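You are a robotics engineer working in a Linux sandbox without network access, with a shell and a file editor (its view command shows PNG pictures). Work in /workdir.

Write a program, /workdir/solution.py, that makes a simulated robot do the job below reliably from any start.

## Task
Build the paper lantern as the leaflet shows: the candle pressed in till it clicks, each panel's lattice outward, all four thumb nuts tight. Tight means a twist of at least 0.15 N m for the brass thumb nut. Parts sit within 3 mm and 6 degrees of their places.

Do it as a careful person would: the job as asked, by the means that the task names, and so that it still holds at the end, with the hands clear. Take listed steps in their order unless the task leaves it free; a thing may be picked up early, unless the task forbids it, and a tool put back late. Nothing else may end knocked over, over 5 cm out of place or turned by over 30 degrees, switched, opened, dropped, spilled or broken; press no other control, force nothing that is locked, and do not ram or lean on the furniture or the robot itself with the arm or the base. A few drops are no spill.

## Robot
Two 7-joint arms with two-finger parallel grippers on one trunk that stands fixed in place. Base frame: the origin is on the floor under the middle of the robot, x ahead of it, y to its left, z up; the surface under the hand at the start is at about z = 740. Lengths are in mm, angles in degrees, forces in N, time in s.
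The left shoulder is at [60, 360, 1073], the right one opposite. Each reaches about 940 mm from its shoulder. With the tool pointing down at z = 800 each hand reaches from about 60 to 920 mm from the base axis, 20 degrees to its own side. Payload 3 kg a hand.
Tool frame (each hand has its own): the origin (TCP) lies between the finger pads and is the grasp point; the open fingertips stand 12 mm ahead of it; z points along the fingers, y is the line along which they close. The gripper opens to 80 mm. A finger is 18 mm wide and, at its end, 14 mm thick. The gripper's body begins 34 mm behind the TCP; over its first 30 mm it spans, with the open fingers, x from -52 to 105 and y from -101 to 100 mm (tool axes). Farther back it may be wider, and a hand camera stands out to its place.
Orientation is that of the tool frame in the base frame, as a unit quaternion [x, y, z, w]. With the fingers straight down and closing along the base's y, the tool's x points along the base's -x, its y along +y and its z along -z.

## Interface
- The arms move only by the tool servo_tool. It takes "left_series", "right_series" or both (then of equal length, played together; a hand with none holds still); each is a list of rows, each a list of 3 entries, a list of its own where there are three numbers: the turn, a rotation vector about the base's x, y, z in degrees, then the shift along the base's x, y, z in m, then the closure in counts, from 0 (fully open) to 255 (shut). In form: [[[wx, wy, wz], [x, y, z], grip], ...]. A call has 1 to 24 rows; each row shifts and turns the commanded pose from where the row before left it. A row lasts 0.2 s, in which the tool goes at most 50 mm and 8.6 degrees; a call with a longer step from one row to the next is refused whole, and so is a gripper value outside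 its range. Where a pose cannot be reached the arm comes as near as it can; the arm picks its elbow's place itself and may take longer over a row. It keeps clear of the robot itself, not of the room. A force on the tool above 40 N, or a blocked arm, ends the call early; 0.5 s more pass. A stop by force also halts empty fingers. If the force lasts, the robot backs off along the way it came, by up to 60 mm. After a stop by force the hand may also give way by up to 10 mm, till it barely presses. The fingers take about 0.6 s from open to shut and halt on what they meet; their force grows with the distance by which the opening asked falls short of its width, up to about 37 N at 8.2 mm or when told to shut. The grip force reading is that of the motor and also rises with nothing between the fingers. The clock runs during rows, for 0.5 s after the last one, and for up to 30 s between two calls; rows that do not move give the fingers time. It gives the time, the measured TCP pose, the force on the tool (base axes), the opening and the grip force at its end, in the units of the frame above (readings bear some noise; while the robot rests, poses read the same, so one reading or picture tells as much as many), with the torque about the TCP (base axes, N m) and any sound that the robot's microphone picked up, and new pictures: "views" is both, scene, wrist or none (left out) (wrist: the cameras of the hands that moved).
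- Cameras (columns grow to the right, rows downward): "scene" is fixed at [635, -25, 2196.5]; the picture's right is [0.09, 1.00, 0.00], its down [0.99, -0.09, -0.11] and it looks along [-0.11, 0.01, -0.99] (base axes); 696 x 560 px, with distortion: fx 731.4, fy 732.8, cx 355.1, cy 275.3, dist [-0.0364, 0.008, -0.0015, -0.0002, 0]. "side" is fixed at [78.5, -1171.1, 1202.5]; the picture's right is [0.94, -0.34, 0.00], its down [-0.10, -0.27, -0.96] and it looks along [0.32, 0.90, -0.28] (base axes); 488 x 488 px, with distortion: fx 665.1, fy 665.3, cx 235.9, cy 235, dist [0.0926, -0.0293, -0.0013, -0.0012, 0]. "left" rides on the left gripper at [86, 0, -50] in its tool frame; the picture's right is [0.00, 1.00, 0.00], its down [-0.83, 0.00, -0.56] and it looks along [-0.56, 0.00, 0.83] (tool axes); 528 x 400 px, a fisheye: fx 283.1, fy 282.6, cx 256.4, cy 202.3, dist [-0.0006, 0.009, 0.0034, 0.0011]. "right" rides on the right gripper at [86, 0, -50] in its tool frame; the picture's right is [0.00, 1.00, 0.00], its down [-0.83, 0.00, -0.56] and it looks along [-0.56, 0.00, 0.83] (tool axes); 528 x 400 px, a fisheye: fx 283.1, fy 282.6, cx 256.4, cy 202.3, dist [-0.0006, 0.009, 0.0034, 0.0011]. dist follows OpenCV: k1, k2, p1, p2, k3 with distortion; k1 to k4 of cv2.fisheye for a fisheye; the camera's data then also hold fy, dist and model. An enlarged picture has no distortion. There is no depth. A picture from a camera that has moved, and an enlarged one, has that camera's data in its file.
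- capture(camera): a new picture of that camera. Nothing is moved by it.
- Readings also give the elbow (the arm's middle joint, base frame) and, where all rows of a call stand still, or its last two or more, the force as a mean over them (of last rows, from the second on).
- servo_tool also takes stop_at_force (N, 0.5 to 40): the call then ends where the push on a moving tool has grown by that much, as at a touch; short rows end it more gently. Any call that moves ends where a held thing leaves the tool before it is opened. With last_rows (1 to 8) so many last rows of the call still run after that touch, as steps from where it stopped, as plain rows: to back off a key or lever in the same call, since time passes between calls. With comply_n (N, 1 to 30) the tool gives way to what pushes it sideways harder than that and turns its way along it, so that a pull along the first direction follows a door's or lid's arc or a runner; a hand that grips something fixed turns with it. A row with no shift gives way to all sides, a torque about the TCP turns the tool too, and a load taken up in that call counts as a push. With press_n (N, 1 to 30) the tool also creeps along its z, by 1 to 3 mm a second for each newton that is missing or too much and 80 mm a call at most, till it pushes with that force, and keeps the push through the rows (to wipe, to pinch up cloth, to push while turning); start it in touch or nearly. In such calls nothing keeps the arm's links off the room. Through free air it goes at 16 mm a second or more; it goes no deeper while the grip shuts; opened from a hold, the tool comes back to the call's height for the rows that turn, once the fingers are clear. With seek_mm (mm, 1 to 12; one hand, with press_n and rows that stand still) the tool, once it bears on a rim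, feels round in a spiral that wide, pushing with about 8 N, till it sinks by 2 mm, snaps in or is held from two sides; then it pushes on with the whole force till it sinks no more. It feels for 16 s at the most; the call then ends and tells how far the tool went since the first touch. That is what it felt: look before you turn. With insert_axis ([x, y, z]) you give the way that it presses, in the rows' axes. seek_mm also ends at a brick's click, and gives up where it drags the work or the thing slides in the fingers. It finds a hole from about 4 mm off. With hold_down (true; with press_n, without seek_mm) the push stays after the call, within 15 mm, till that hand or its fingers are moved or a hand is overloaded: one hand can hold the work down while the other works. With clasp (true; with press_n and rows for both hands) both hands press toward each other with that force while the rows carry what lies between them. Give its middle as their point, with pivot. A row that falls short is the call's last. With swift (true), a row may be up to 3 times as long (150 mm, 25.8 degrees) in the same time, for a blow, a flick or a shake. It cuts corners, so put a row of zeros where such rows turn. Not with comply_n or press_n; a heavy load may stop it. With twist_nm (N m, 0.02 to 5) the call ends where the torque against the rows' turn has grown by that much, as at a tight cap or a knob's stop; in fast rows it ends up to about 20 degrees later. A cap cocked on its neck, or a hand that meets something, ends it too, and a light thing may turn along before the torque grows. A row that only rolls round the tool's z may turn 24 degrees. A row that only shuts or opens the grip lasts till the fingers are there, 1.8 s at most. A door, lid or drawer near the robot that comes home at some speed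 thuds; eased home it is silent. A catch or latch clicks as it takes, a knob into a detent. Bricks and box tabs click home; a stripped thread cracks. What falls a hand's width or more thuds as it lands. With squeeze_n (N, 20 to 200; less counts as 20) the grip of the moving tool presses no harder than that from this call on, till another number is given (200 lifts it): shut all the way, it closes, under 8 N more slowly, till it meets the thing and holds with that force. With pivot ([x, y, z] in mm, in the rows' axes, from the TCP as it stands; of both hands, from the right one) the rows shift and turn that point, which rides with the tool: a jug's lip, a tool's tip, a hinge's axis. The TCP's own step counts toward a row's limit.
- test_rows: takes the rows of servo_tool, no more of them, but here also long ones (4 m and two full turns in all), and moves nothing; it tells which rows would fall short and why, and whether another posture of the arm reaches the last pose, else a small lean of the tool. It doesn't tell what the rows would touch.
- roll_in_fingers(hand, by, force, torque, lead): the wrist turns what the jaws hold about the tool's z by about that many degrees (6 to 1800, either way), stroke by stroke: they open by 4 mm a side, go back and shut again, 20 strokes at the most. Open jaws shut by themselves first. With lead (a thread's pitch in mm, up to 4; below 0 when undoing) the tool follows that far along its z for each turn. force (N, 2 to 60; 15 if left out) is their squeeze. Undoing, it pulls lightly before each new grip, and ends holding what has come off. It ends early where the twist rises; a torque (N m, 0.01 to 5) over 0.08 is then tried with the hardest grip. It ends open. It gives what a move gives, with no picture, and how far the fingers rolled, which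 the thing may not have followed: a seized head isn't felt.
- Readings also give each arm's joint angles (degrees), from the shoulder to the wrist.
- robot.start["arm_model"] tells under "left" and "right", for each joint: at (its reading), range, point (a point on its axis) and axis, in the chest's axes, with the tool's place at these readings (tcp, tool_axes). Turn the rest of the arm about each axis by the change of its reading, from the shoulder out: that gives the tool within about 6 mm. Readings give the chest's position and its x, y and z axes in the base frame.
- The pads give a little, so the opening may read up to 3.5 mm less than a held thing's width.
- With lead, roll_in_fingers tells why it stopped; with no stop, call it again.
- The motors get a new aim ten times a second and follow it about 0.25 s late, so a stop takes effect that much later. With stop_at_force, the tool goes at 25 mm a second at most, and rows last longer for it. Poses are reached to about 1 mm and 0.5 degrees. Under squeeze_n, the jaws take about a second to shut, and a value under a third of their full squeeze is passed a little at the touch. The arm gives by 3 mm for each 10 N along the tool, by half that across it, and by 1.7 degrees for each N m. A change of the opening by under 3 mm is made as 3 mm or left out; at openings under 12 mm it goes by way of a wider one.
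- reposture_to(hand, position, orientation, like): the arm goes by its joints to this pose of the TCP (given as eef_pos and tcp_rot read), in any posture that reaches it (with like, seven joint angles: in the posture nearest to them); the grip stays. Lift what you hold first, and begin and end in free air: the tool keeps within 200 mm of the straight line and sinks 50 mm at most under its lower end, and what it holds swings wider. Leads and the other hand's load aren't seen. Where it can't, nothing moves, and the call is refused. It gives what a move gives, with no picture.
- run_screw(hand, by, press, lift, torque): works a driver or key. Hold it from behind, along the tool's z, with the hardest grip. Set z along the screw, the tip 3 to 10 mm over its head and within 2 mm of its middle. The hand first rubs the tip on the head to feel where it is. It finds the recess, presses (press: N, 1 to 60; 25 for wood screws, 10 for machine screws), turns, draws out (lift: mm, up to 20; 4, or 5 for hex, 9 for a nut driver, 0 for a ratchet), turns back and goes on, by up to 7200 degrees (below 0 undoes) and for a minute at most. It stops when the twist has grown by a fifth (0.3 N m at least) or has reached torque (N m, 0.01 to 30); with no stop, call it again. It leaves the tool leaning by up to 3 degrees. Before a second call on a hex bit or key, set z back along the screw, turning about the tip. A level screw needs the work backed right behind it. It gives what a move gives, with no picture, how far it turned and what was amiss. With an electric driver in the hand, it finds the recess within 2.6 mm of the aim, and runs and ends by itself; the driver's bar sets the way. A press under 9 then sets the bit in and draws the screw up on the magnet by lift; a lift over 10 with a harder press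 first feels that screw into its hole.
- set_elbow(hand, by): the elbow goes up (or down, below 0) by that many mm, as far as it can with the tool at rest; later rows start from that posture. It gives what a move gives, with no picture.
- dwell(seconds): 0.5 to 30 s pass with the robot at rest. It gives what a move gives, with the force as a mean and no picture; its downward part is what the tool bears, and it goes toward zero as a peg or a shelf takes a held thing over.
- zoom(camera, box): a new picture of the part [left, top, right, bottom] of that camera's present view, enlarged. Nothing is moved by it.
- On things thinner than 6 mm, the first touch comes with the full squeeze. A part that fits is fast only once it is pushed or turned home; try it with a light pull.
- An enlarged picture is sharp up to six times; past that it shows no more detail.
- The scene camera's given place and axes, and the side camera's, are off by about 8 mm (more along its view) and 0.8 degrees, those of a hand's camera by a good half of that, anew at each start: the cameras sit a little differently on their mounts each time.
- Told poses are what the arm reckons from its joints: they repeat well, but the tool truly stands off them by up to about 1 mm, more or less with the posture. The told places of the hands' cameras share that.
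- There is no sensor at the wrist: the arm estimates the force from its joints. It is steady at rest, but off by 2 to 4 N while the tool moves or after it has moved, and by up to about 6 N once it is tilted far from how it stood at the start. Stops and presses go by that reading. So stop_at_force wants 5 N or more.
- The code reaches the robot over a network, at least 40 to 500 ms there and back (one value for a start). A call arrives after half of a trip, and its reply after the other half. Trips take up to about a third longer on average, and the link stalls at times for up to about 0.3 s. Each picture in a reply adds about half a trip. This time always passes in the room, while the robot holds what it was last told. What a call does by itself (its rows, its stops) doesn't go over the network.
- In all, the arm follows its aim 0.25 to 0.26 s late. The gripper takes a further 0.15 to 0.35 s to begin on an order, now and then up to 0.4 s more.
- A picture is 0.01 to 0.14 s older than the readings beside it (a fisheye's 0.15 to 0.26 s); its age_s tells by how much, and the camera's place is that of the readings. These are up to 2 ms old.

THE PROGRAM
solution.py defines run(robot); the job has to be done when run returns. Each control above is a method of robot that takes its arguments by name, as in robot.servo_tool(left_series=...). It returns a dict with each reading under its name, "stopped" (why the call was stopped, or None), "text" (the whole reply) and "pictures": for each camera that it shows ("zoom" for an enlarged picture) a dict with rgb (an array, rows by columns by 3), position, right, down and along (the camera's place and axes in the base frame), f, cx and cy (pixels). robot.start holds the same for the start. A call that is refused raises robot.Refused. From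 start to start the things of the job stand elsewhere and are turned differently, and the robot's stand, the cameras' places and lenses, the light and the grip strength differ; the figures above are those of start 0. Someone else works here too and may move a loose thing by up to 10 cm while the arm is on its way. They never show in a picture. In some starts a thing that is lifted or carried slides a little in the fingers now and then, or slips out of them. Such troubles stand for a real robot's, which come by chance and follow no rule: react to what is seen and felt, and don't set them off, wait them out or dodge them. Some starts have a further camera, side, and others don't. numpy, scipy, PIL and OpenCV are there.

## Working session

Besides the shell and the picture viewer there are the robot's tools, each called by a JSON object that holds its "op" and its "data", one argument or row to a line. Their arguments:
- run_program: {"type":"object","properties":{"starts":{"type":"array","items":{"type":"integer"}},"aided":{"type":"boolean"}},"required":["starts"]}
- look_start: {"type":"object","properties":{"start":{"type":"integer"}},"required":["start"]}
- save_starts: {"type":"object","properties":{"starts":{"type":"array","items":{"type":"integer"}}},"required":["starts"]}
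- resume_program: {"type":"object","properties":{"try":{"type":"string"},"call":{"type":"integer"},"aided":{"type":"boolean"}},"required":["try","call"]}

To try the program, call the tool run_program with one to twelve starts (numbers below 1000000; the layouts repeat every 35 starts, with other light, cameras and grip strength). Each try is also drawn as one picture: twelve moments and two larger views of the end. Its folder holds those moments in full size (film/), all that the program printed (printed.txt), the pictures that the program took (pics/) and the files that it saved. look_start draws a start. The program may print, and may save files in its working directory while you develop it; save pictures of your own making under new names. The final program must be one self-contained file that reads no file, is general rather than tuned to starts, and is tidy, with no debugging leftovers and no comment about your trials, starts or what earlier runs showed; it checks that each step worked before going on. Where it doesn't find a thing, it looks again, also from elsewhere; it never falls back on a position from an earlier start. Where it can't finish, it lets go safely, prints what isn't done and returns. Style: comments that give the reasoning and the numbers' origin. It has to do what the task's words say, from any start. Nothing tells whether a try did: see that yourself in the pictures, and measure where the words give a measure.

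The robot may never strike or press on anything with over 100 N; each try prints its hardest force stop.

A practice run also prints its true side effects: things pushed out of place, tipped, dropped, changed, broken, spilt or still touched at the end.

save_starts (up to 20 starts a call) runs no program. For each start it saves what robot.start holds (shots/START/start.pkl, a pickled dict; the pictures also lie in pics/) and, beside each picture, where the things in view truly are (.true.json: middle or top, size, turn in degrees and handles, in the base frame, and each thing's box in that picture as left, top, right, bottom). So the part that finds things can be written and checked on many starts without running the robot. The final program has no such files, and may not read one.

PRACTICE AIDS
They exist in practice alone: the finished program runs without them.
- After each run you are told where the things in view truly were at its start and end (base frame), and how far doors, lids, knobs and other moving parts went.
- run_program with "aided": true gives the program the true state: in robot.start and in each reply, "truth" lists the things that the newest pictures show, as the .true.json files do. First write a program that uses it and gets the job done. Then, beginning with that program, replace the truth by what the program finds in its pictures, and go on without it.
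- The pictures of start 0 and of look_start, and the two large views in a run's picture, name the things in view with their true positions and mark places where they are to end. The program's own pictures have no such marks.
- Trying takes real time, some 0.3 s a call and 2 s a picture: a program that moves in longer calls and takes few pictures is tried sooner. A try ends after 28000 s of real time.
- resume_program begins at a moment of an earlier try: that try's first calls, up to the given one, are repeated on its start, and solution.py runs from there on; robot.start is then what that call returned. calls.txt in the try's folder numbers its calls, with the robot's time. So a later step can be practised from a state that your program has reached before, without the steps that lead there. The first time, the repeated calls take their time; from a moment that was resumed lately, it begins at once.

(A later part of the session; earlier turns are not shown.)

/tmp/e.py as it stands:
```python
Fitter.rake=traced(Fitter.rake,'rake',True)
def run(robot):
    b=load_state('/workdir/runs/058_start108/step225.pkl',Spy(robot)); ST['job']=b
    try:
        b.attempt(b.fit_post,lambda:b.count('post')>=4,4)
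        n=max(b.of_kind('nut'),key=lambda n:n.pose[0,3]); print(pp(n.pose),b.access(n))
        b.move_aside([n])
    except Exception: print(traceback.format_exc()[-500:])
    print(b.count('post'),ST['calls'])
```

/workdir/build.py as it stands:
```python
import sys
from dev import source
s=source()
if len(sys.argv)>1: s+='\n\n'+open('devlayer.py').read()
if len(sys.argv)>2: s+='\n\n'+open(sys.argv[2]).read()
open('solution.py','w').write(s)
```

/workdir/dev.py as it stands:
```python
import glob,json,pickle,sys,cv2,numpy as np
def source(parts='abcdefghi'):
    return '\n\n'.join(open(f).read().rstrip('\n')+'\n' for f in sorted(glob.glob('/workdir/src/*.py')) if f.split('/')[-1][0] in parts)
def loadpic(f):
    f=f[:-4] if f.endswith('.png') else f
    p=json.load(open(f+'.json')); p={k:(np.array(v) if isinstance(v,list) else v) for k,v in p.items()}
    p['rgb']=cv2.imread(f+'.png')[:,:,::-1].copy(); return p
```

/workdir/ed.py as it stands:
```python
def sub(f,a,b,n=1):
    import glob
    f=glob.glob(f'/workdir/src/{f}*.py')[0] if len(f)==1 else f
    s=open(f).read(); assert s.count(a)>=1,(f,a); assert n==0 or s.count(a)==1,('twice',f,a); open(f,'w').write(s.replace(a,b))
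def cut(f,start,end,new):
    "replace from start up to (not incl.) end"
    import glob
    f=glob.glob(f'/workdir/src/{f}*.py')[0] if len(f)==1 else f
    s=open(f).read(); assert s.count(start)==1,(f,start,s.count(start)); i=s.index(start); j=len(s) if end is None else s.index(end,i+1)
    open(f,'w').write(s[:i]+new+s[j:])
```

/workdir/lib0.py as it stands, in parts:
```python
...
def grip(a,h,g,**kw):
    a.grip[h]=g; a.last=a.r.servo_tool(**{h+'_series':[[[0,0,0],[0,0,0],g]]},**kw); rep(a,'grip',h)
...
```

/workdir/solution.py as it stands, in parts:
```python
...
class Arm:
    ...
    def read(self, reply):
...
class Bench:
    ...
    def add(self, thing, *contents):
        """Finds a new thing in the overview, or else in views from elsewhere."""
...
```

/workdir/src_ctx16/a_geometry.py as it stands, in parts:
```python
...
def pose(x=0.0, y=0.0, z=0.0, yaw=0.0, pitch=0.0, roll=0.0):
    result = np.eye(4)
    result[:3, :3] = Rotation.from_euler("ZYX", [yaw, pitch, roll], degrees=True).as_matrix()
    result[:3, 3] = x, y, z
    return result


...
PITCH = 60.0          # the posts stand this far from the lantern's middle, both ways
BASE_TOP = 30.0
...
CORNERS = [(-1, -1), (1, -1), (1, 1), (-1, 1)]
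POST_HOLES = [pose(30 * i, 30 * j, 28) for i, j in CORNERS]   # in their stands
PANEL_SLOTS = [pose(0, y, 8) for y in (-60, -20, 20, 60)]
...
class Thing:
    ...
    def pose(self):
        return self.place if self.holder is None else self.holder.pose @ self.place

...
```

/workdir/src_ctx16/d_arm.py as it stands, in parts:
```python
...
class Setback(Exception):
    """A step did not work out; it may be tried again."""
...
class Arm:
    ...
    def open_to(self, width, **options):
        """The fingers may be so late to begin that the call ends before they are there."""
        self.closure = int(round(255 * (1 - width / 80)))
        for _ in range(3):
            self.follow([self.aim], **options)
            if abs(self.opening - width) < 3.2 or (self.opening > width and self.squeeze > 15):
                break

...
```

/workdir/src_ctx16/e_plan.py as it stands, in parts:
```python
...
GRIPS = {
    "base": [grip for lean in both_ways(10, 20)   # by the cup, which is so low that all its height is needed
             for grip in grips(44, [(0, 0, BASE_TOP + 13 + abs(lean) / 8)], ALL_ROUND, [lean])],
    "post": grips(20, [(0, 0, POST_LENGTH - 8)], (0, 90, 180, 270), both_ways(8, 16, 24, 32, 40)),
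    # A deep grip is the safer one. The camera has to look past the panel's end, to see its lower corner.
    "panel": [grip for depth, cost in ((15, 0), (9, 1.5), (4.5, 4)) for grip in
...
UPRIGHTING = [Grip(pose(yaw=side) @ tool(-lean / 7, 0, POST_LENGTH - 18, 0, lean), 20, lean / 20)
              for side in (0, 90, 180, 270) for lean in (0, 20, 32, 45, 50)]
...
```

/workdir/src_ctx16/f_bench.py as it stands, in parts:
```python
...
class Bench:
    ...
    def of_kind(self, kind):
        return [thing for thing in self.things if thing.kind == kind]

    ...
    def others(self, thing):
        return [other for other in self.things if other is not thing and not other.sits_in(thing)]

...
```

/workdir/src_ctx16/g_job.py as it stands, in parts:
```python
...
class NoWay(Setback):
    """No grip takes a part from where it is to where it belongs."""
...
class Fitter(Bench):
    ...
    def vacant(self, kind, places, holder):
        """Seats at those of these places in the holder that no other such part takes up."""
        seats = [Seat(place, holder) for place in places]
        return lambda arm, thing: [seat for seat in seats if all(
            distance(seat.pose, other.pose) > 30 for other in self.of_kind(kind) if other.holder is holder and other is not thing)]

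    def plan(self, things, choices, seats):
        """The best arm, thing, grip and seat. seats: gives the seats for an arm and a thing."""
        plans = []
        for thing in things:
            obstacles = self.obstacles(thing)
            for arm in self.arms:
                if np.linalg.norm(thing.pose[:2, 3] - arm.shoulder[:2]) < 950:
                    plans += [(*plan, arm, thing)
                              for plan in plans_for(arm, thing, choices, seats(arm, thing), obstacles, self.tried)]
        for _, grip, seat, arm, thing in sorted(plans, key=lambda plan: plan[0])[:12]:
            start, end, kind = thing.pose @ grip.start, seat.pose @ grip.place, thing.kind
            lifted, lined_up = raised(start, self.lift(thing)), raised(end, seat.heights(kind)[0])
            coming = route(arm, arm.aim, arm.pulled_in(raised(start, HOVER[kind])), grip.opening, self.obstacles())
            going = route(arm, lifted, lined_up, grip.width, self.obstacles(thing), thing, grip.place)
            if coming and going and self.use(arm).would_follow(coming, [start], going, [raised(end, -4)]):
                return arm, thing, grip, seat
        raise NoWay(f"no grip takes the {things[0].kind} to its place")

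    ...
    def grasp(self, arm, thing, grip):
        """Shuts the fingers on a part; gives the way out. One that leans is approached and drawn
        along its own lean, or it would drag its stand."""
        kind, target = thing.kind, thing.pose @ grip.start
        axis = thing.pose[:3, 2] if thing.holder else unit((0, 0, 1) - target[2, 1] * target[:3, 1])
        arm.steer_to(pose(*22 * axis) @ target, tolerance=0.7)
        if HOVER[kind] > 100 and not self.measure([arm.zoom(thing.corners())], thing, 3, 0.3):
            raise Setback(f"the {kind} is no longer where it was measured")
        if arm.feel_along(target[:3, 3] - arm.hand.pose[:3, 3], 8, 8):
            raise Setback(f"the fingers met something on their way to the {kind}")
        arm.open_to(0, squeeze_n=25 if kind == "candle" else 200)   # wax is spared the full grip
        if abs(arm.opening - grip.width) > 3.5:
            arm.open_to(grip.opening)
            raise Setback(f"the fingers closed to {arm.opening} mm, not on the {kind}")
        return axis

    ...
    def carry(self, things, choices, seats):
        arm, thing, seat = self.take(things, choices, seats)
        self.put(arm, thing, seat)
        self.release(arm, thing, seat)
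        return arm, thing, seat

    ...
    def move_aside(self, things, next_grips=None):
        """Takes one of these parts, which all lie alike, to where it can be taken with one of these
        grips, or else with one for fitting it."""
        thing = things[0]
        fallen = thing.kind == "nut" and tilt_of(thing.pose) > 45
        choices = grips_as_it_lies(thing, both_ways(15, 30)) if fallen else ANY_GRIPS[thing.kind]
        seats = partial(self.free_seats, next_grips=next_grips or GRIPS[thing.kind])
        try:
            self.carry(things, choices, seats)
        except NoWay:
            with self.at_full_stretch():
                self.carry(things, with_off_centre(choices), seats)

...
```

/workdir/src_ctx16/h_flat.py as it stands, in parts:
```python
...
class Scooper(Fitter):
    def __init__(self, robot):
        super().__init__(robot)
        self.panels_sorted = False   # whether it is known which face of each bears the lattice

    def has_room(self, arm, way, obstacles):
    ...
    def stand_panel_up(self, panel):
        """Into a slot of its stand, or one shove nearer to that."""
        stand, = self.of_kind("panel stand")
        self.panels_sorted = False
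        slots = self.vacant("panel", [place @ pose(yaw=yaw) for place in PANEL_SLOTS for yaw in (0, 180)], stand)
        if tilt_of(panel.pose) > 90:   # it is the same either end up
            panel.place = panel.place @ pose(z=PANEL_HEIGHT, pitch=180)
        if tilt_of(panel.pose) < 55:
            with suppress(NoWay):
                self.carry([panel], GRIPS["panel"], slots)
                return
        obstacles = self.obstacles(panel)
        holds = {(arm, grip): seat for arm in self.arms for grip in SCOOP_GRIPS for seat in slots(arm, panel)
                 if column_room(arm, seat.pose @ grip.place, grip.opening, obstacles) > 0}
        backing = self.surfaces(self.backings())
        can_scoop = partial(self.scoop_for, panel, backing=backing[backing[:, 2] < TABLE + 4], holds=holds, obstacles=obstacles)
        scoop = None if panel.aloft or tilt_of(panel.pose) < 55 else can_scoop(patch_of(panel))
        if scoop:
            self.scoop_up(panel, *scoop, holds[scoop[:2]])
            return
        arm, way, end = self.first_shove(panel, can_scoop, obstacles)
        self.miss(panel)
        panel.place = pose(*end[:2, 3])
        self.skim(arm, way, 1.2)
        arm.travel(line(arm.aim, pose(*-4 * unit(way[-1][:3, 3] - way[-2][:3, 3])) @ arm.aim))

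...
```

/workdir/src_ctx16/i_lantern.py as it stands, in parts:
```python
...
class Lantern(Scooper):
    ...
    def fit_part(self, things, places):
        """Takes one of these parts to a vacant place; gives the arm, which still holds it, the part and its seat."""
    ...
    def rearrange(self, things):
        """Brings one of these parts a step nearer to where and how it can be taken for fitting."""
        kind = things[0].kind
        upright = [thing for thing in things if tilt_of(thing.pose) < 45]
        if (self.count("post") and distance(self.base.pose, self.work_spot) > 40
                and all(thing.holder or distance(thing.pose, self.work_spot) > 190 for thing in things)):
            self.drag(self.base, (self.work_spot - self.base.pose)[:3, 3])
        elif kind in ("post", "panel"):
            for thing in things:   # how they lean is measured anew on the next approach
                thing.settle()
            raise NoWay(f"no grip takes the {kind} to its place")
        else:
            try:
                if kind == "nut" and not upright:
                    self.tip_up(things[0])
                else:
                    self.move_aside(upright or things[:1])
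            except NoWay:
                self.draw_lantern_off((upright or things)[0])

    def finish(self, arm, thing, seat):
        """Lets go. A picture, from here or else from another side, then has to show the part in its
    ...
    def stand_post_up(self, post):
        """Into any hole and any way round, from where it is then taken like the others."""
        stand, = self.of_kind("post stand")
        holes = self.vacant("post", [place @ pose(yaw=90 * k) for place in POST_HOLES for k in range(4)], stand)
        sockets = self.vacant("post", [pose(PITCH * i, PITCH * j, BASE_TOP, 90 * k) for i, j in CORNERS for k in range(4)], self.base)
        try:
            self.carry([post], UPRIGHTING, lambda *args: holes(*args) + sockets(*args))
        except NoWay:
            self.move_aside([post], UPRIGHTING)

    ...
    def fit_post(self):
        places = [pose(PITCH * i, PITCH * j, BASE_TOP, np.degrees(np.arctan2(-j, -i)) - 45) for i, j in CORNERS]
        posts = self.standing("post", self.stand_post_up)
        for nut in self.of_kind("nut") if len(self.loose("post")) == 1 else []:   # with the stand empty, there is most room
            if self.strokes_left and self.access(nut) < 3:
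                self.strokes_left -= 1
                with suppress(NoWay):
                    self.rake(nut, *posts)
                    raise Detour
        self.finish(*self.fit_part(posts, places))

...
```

```bash
cd /workdir && cat go.sh x_resume.py; grep -n "POST_HOLES\s*=\|PANEL_SLOTS\s*=\|^PITCH\|^CORNERS" src/*.py; grep -c "fit_post no grip\|fit_panel no grip" runs/0[56][0-9]_start*/log.txt | grep -v ':0'
python3 - <<'E'
from ed import *
sub('g','''        if abs(arm.opening - grip.width) > 3.5:
            arm.open_to(grip.opening)
            raise Setback(f"the fingers closed to {arm.opening} mm, not on the {kind}")
''','''        width = arm.opening
        if abs(width - grip.width) > 3.5:
            arm.open_to(grip.opening)
            raise Setback(f"the fingers closed to {width} mm, not on the {kind}")
''')
sub('g','''    def plan(self, things, choices, seats):
''','''    def spare_seats(self, arm, thing):
        """Where else a post or a panel can stand, any way round, to be taken from there like the others."""
        stand, = self.of_kind(thing.kind + " stand")
        if thing.kind == "post":
            holders, turns = ((stand, POST_HOLES), (self.base, SOCKETS)), (0, 90, 180, 270)
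        else:
            holders, turns = ((stand, PANEL_SLOTS),), (0, 180)
        return [seat for holder, places in holders for turn in turns
                for seat in self.vacant(thing.kind, [place @ pose(yaw=turn) for place in places], holder)(arm, None)]

    def plan(self, things, choices, seats):
''')
cut('i','''        """Into any hole and any way round, from''','''        except NoWay:''','''        try:
            self.carry([post], UPRIGHTING, self.spare_seats)
''')
sub('i','''        places = [pose(PITCH * i, PITCH * j, BASE_TOP, np.degrees(np.arctan2(-j, -i)) - 45) for i, j in CORNERS]
''','')
sub('i','self.finish(*self.fit_part(posts, places))','self.finish(*self.fit_part(posts, SOCKETS))')
sub('i','''            raise NoWay(f"no grip takes the {kind} to its place")
''','''            self.carry(things, GRIPS[kind], lambda arm, thing: [   # nearer to the robot, more grips reach
                seat for seat in self.spare_seats(arm, thing) if seat.pose[0, 3] < thing.pose[0, 3] - 15])
''')
sub('h','''        stand, = self.of_kind("panel stand")
        self.panels_sorted = False
        slots = self.vacant("panel", [place @ pose(yaw=yaw) for place in PANEL_SLOTS for yaw in (0, 180)], stand)
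''','''        self.panels_sorted = False
''')
sub('h','self.carry([panel], GRIPS["panel"], slots)','self.carry([panel], GRIPS["panel"], self.spare_seats)')
sub('h','for seat in slots(arm, panel)','for seat in self.spare_seats(arm, panel)')
E
sed -n 124,162p src/a_geometry.py
```

```text
#!/bin/bash
# go.sh STATE KIND [N] : resume build that goes on from a saved state till N (4) of KIND are fitted
cat > /tmp/e.py <<X
def run(robot):
    b=load_state('/workdir/runs/$1.pkl',Spy(robot)); ST['job']=b; $4
    step=dict(post=b.fit_post,panel=b.fit_panel,nut=b.fit_nut,frame=b.fit_frame,candle=b.fit_candle)['$2']
    try: b.attempt(step,lambda:b.count('$2')>=${3:-4},4)
    except Exception: print(traceback.format_exc()[-500:])
    print(b.count('$2'),ST['calls'])
X
cat x_resume.py /tmp/e.py > /tmp/x.py; python3 build.py dev /tmp/x.py
def load_state(f,robot):
    D=pickle.load(open(f,'rb')); b=Lantern(robot); T=[]
    for k,p,h,ho,fi in D['things']:
        t=Thing(k,p); t.home=h; T.append(t)
    for t,(k,p,h,ho,fi) in zip(T,D['things']):
        t.holder=None if ho is None else (T[ho] if isinstance(ho,int) else [a.hand for a in b.arms if a.name==ho][0])
        if fi: b.fitted.append(t)
    for t,al in zip(T,D.get('aloft',[])): t.aloft=al
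    for t in T:
        if t.holder is None: t.home=t.place
    b.way_made=True; b.things=T; b.base=b.of_kind('base')[0]
    for a,(m,bal,aim,cl,lens) in zip(b.arms,D['arms']):
        a.mount.pose=m; a.balance=bal; a.closure=cl; a.lens=Lens.__new__(Lens); vars(a.lens).update(lens)
    b.clutter,b.table,b.field,b.work_spot,b.panels_sorted=D['clutter'].astype(float),D['table'],D['field'],D['work'],D['sorted']; b.calibrated=b.surveyed=True
    h=np.zeros(GRID.shape[:2]); np.maximum.at(h,cell_at(b.clutter),b.clutter[:,2]-740); b.raise_clutter(D['heights']>0 if 'heights' in D else ndimage.binary_opening(ndimage.maximum_filter(h,3)>0,np.ones((10,10))))
    return b
def truth(robot,cam,name):
    T=robot.capture(camera=cam)['truth']
    if isinstance(T,dict): T=sum(T.values(),[])
    return [t for t in T if name in t['name']]
src/a_geometry.py:129:PITCH = 60.0          # the posts stand this far from the lantern's middle, both ways
src/a_geometry.py:139:CORNERS = [(-1, -1), (1, -1), (1, 1), (-1, 1)]
src/a_geometry.py:140:POST_HOLES = [pose(30 * i, 30 * j, 28) for i, j in CORNERS]   # in their stands
src/a_geometry.py:141:PANEL_SLOTS = [pose(0, y, 8) for y in (-60, -20, 20, 60)]
runs/054_start85/log.txt:5
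runs/058_start104/log.txt:1
runs/067_start139/log.txt:18
    angles = np.arange(count) * 2 * np.pi / count
    radius = diameter / (1 + np.cos(np.pi / count))
    return Solid(material, np.c_[x + radius * np.cos(angles), y + radius * np.sin(angles)], *z, spacing)


PITCH = 60.0          # the posts stand this far from the lantern's middle, both ways
BASE_TOP = 30.0
CUP_RIM = 41.0
CANDLE_LENGTH = 55.0
POST_LENGTH = 130.0   # from the shoulder to the top of the wood
TENON = 18.0
STUD_TOP = 152.0      # over the post's shoulder
PANEL_HEIGHT = 129.0
FRAME_THICKNESS = 14.0
NUT_HEIGHT = 17.0
CORNERS = [(-1, -1), (1, -1), (1, 1), (-1, 1)]
POST_HOLES = [pose(30 * i, 30 * j, 28) for i, j in CORNERS]   # in their stands
PANEL_SLOTS = [pose(0, y, 8) for y in (-60, -20, 20, 60)]

# A part's origin is the middle of the face that it stands on; a post's is at its shoulder.
# A post's grooves face its +x and +y, a panel's lattice its -y, a candle's wick its +z.
SHAPES = {
    "base": [box(DARK, 150, 150, (0, BASE_TOP)), drum(BRASS, 44.5, (BASE_TOP, CUP_RIM))]
    + [box(BLACK, (53.5 * i, 66.5 * i), (53.5 * j, 66.5 * j), (29.9, 30.01)) for i, j in CORNERS],
    "candle": [drum(WHITE, 36, (2, CANDLE_LENGTH - 2)), drum(WHITE, 33, (0, CANDLE_LENGTH))],
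    "post": [box(WOOD, 20, 20, (0, POST_LENGTH)), box(WOOD, 12, 12, (3 - TENON, 0)),
             drum(BRASS, 6, (POST_LENGTH, STUD_TOP - 1.5)), drum(BRASS, 3.6, (POST_LENGTH, STUD_TOP))],
    "stud": [drum(BRASS, 6, (POST_LENGTH, STUD_TOP - 1.5), spacing=0.7)],
    "panel": [box(DARK, 109, (-2.25, 1.25), (0, PANEL_HEIGHT)), box(WHITE, 109, (1.25, 2.25), (0, PANEL_HEIGHT))],
    "frame": [box(DARK, 150, (49 * i, 75 * i), (0, FRAME_THICKNESS)) for i in (-1, 1)]
    + [box(DARK, (49 * i, 75 * i), 98, (0, FRAME_THICKNESS)) for i in (-1, 1)]
    + [drum(BLACK, 8, (13.9, 14.01), PITCH * i, PITCH * j) for i, j in CORNERS],
    "nut": [drum(BRASS, 24.2, (5, NUT_HEIGHT - 1.5)), drum(BRASS, 22, (4, NUT_HEIGHT)), drum(BRASS, 16, (0, 4)),
            drum(BLACK, 6.5, (-0.01, 0.1), spacing=0.7)],
    "post stand": [box(PALE, 110, 110, (0, 28))],
    "panel stand": [box(PALE, 135, 160, (0, 26))],
}
```

```bash
cd /workdir && python3 - <<'E'
from ed import *
sub('a','''PANEL_SLOTS = [pose(0, y, 8) for y in (-60, -20, 20, 60)]
''','''PANEL_SLOTS = [pose(0, y, 8) for y in (-60, -20, 20, 60)]
SOCKETS = [pose(PITCH * i, PITCH * j, BASE_TOP, np.degrees(np.arctan2(-j, -i)) - 45) for i, j in CORNERS]   # grooves inward
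''')
E
./go.sh 067_start139/step220 post 4; grep -B3 -A3 "fit_post no grip\|fit_panel no grip" runs/054_start85/log.txt | sed 's/  */ /g' | cut -c1-200 | head -14
```

```text
 124 1055 joints [-85 -43 45 139 30 77 -57] [ 33 5 19 105 -2 70 1]
 124 1055 > fit_panel 
 124 1055 !! plan no grip takes the panel to its place
 124 1055 !! fit_panel no grip takes the panel to its place
 125 1056 reposture right (400.0 -560.0 1120.0|180.0 0.0 180.0) => None
 125 1056 joints [-85 -43 45 139 30 77 -57] [ 33 5 19 105 -2 70 1]
 125 1056 > fit_panel 
 125 1056 !! plan no grip takes the panel to its place
 125 1056 !! fit_panel no grip takes the panel to its place
 126 1058 reposture right (400.0 -560.0 1120.0|180.0 0.0 180.0) => None
 126 1058 joints [-85 -43 45 139 30 77 -57] [ 33 5 19 105 -2 70 1]
 126 1058 > fit_panel 
 126 1058 !! plan no grip takes the panel to its place
 126 1058 !! fit_panel no grip takes the panel to its place
```

{"op": "resume_program", "data": {
  "try": "067_start139",
  "call": 220
}}

```text
start 139: the program ran to its end; ended at 546 s after 52 calls; force stops 0; side effects: none; picture: runs/068_start139/film.png
truly, at the start (base frame, mm): lantern base middle [538.0, 82.0, 760.0], turned 167.0 degrees; lantern post middle [825.0, -36.0, 835.0], turned -12.0 degrees; paper panel middle [591.0, 347.0, 812.0], turned -95.0 degrees; lantern post middle [813.0, -95.0, 835.0], turned -102.0 degrees; paper panel middle [635.0, 343.0, 812.0], turned -95.0 degrees; lantern post middle [871.0, -107.0, 835.0], turned 78.0 degrees; paper panel middle [671.0, 340.0, 812.0], turned -95.0 degrees; lantern post middle [884.0, -49.0, 835.0], turned 168.0 degrees; paper panel middle [715.0, 336.0, 812.0], turned -95.0 degrees; lantern top frame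 middle [695.0, 571.0, 747.0], turned -109.0 degrees; candle middle [854.0, 303.0, 758.0], turned -127.0 degrees; brass thumb nut middle [655.0, -149.0, 748.0], turned -70.0 degrees; brass thumb nut middle [706.0, -134.0, 748.0], turned 178.0 degrees; brass thumb nut middle [843.0, 125.0, 748.0], turned 46.0 degrees; brass thumb nut middle [675.0, 46.0, 748.0], turned -147.0 degrees
truly, at the end (base frame, mm): lantern base middle [495.0, 95.0, 760.0], turned 148.0 degrees; lantern post middle [514.0, 12.0, 837.0], turned 59.0 degrees; paper panel middle [591.0, 347.0, 812.0], turned -95.0 degrees; lantern post middle [475.0, 177.0, 837.0], turned -122.0 degrees; paper panel middle [635.0, 343.0, 812.0], turned -95.0 degrees; lantern post middle [413.0, 75.0, 837.0], turned -31.0 degrees; paper panel middle [671.0, 340.0, 812.0], turned -95.0 degrees; lantern post middle [577.0, 114.0, 837.0], turned 149.0 degrees; paper panel middle [715.0, 336.0, 812.0], turned -95.0 degrees; lantern top frame middle [695.0, 571.0, 747.0], turned -109.0 degrees; candle middle [495.0, 95.0, 800.0], turned -132.0 degrees; brass thumb nut middle [655.0, -149.0, 748.0], turned -70.0 degrees; brass thumb nut middle [706.0, -134.0, 748.0], turned 178.0 degrees; brass thumb nut middle [843.0, 125.0, 748.0], turned 46.0 degrees; brass thumb nut middle [675.0, 46.0, 748.0], turned -147.0 degrees; panel stand middle [653.0, 341.0, 753.0], turned -95.0 degrees
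4 52
```

```bash
cd /workdir && cat build.py; python3 build.py; wc solution.py; sed -n 1,50p solution.py; cat > t_unused.py <<'E'
import ast,re,collections,builtins
s=open('solution.py').read(); T=ast.parse(s)
used=collections.Counter()
for n in ast.walk(T):
    if isinstance(n,ast.Name) and isinstance(n.ctx,ast.Load): used[n.id]+=1
    if isinstance(n,ast.Attribute) and isinstance(n.ctx,ast.Load): used[n.attr]+=1
defs=set()
for n in ast.walk(T):
    if isinstance(n,(ast.FunctionDef,ast.ClassDef)): defs.add(n.name)
    if isinstance(n,ast.Attribute) and isinstance(n.ctx,ast.Store): defs.add(n.attr)
    if isinstance(n,ast.alias): defs.add(n.asname or n.name)
for n in T.body:
    if isinstance(n,ast.Assign): defs|={m.id for t in n.targets for m in ast.walk(t) if isinstance(m,ast.Name)}
print('unused',[d for d in defs if not used[d] and not d.startswith('__')])
for f in ast.walk(T):
    if isinstance(f,ast.FunctionDef):
        st={n.id for n in ast.walk(f) if isinstance(n,ast.Name) and isinstance(n.ctx,ast.Store)}|{a.arg for a in f.args.args}
        ld={n.id for n in ast.walk(f) if isinstance(n,ast.Name) and isinstance(n.ctx,ast.Load)}
        if st-ld-{'_','self'}: print(f.name,'unused locals',st-ld-{'_','self'})
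names={n.id for n in ast.walk(T) if isinstance(n,ast.Name) and isinstance(n.ctx,ast.Store)}|{a.arg for n in ast.walk(T) if isinstance(n,ast.arguments) for a in n.args+[x for x in (n.vararg,n.kwarg) if x]}|{n.name for n in ast.walk(T) if isinstance(n,ast.ExceptHandler)}|defs|set(dir(builtins))
print('undefined',{n.id for n in ast.walk(T) if isinstance(n,ast.Name)}-names)
print('longest',max(map(len,s.splitlines())))
E
python3 t_unused.py; grep -n -i -E "trial|earlier run|start [0-9]|debug|pickle|open\(|truth|todo|sleep" solution.py
```

```text
import sys
from dev import source
s=source()
if len(sys.argv)>1: s+='\n\n'+open('devlayer.py').read()
if len(sys.argv)>2: s+='\n\n'+open(sys.argv[2]).read()
open('solution.py','w').write(s)
  2824  18398 148623 solution.py
"""Builds the paper lantern: candle, four posts, four panels, top frame, four thumb nuts.

The program keeps a model of every part (a few convex solids each). The hand cameras find the
parts by matching that model to their pictures, first coarsely by colour, then by edges. The same
model serves to choose grips that the arm can reach and that keep the hand off everything else.
Lengths are in mm, angles in degrees, forces in N; a pose is a 4 x 4 matrix.
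"""
from contextlib import contextmanager, suppress
from functools import partial
from itertools import islice, product, takewhile

import cv2
import numpy as np
from scipy import ndimage
from scipy.spatial.distance import cdist
from scipy.spatial.transform import Rotation

# ---------------------------------------------------------------------------------------------
# Poses
# ---------------------------------------------------------------------------------------------


def pose(x=0.0, y=0.0, z=0.0, yaw=0.0, pitch=0.0, roll=0.0):
    result = np.eye(4)
    result[:3, :3] = Rotation.from_euler("ZYX", [yaw, pitch, roll], degrees=True).as_matrix()
    result[:3, 3] = x, y, z
    return result


def inverse(T):
    return np.linalg.inv(T)


def apply(T, points):
    return np.asarray(points, float) @ T[:3, :3].T + T[:3, 3]


def raised(T, height):
    return pose(z=height) @ T


def turned(T, yaw):
    """About the vertical through its own origin."""
    return pose(*T[:3, 3], yaw) @ pose(*-T[:3, 3]) @ T


def yaw_of(T):
    return np.degrees(np.arctan2(T[1, 0], T[0, 0]))


unused []
taking unused locals {'grip', 'thing'}
undefined set()
longest 137
```

```bash
cd /workdir && rm -rf src_ctx16 && cp -r src src_ctx16 && cp solution.py final_a.py
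```

```text
(no output)
```

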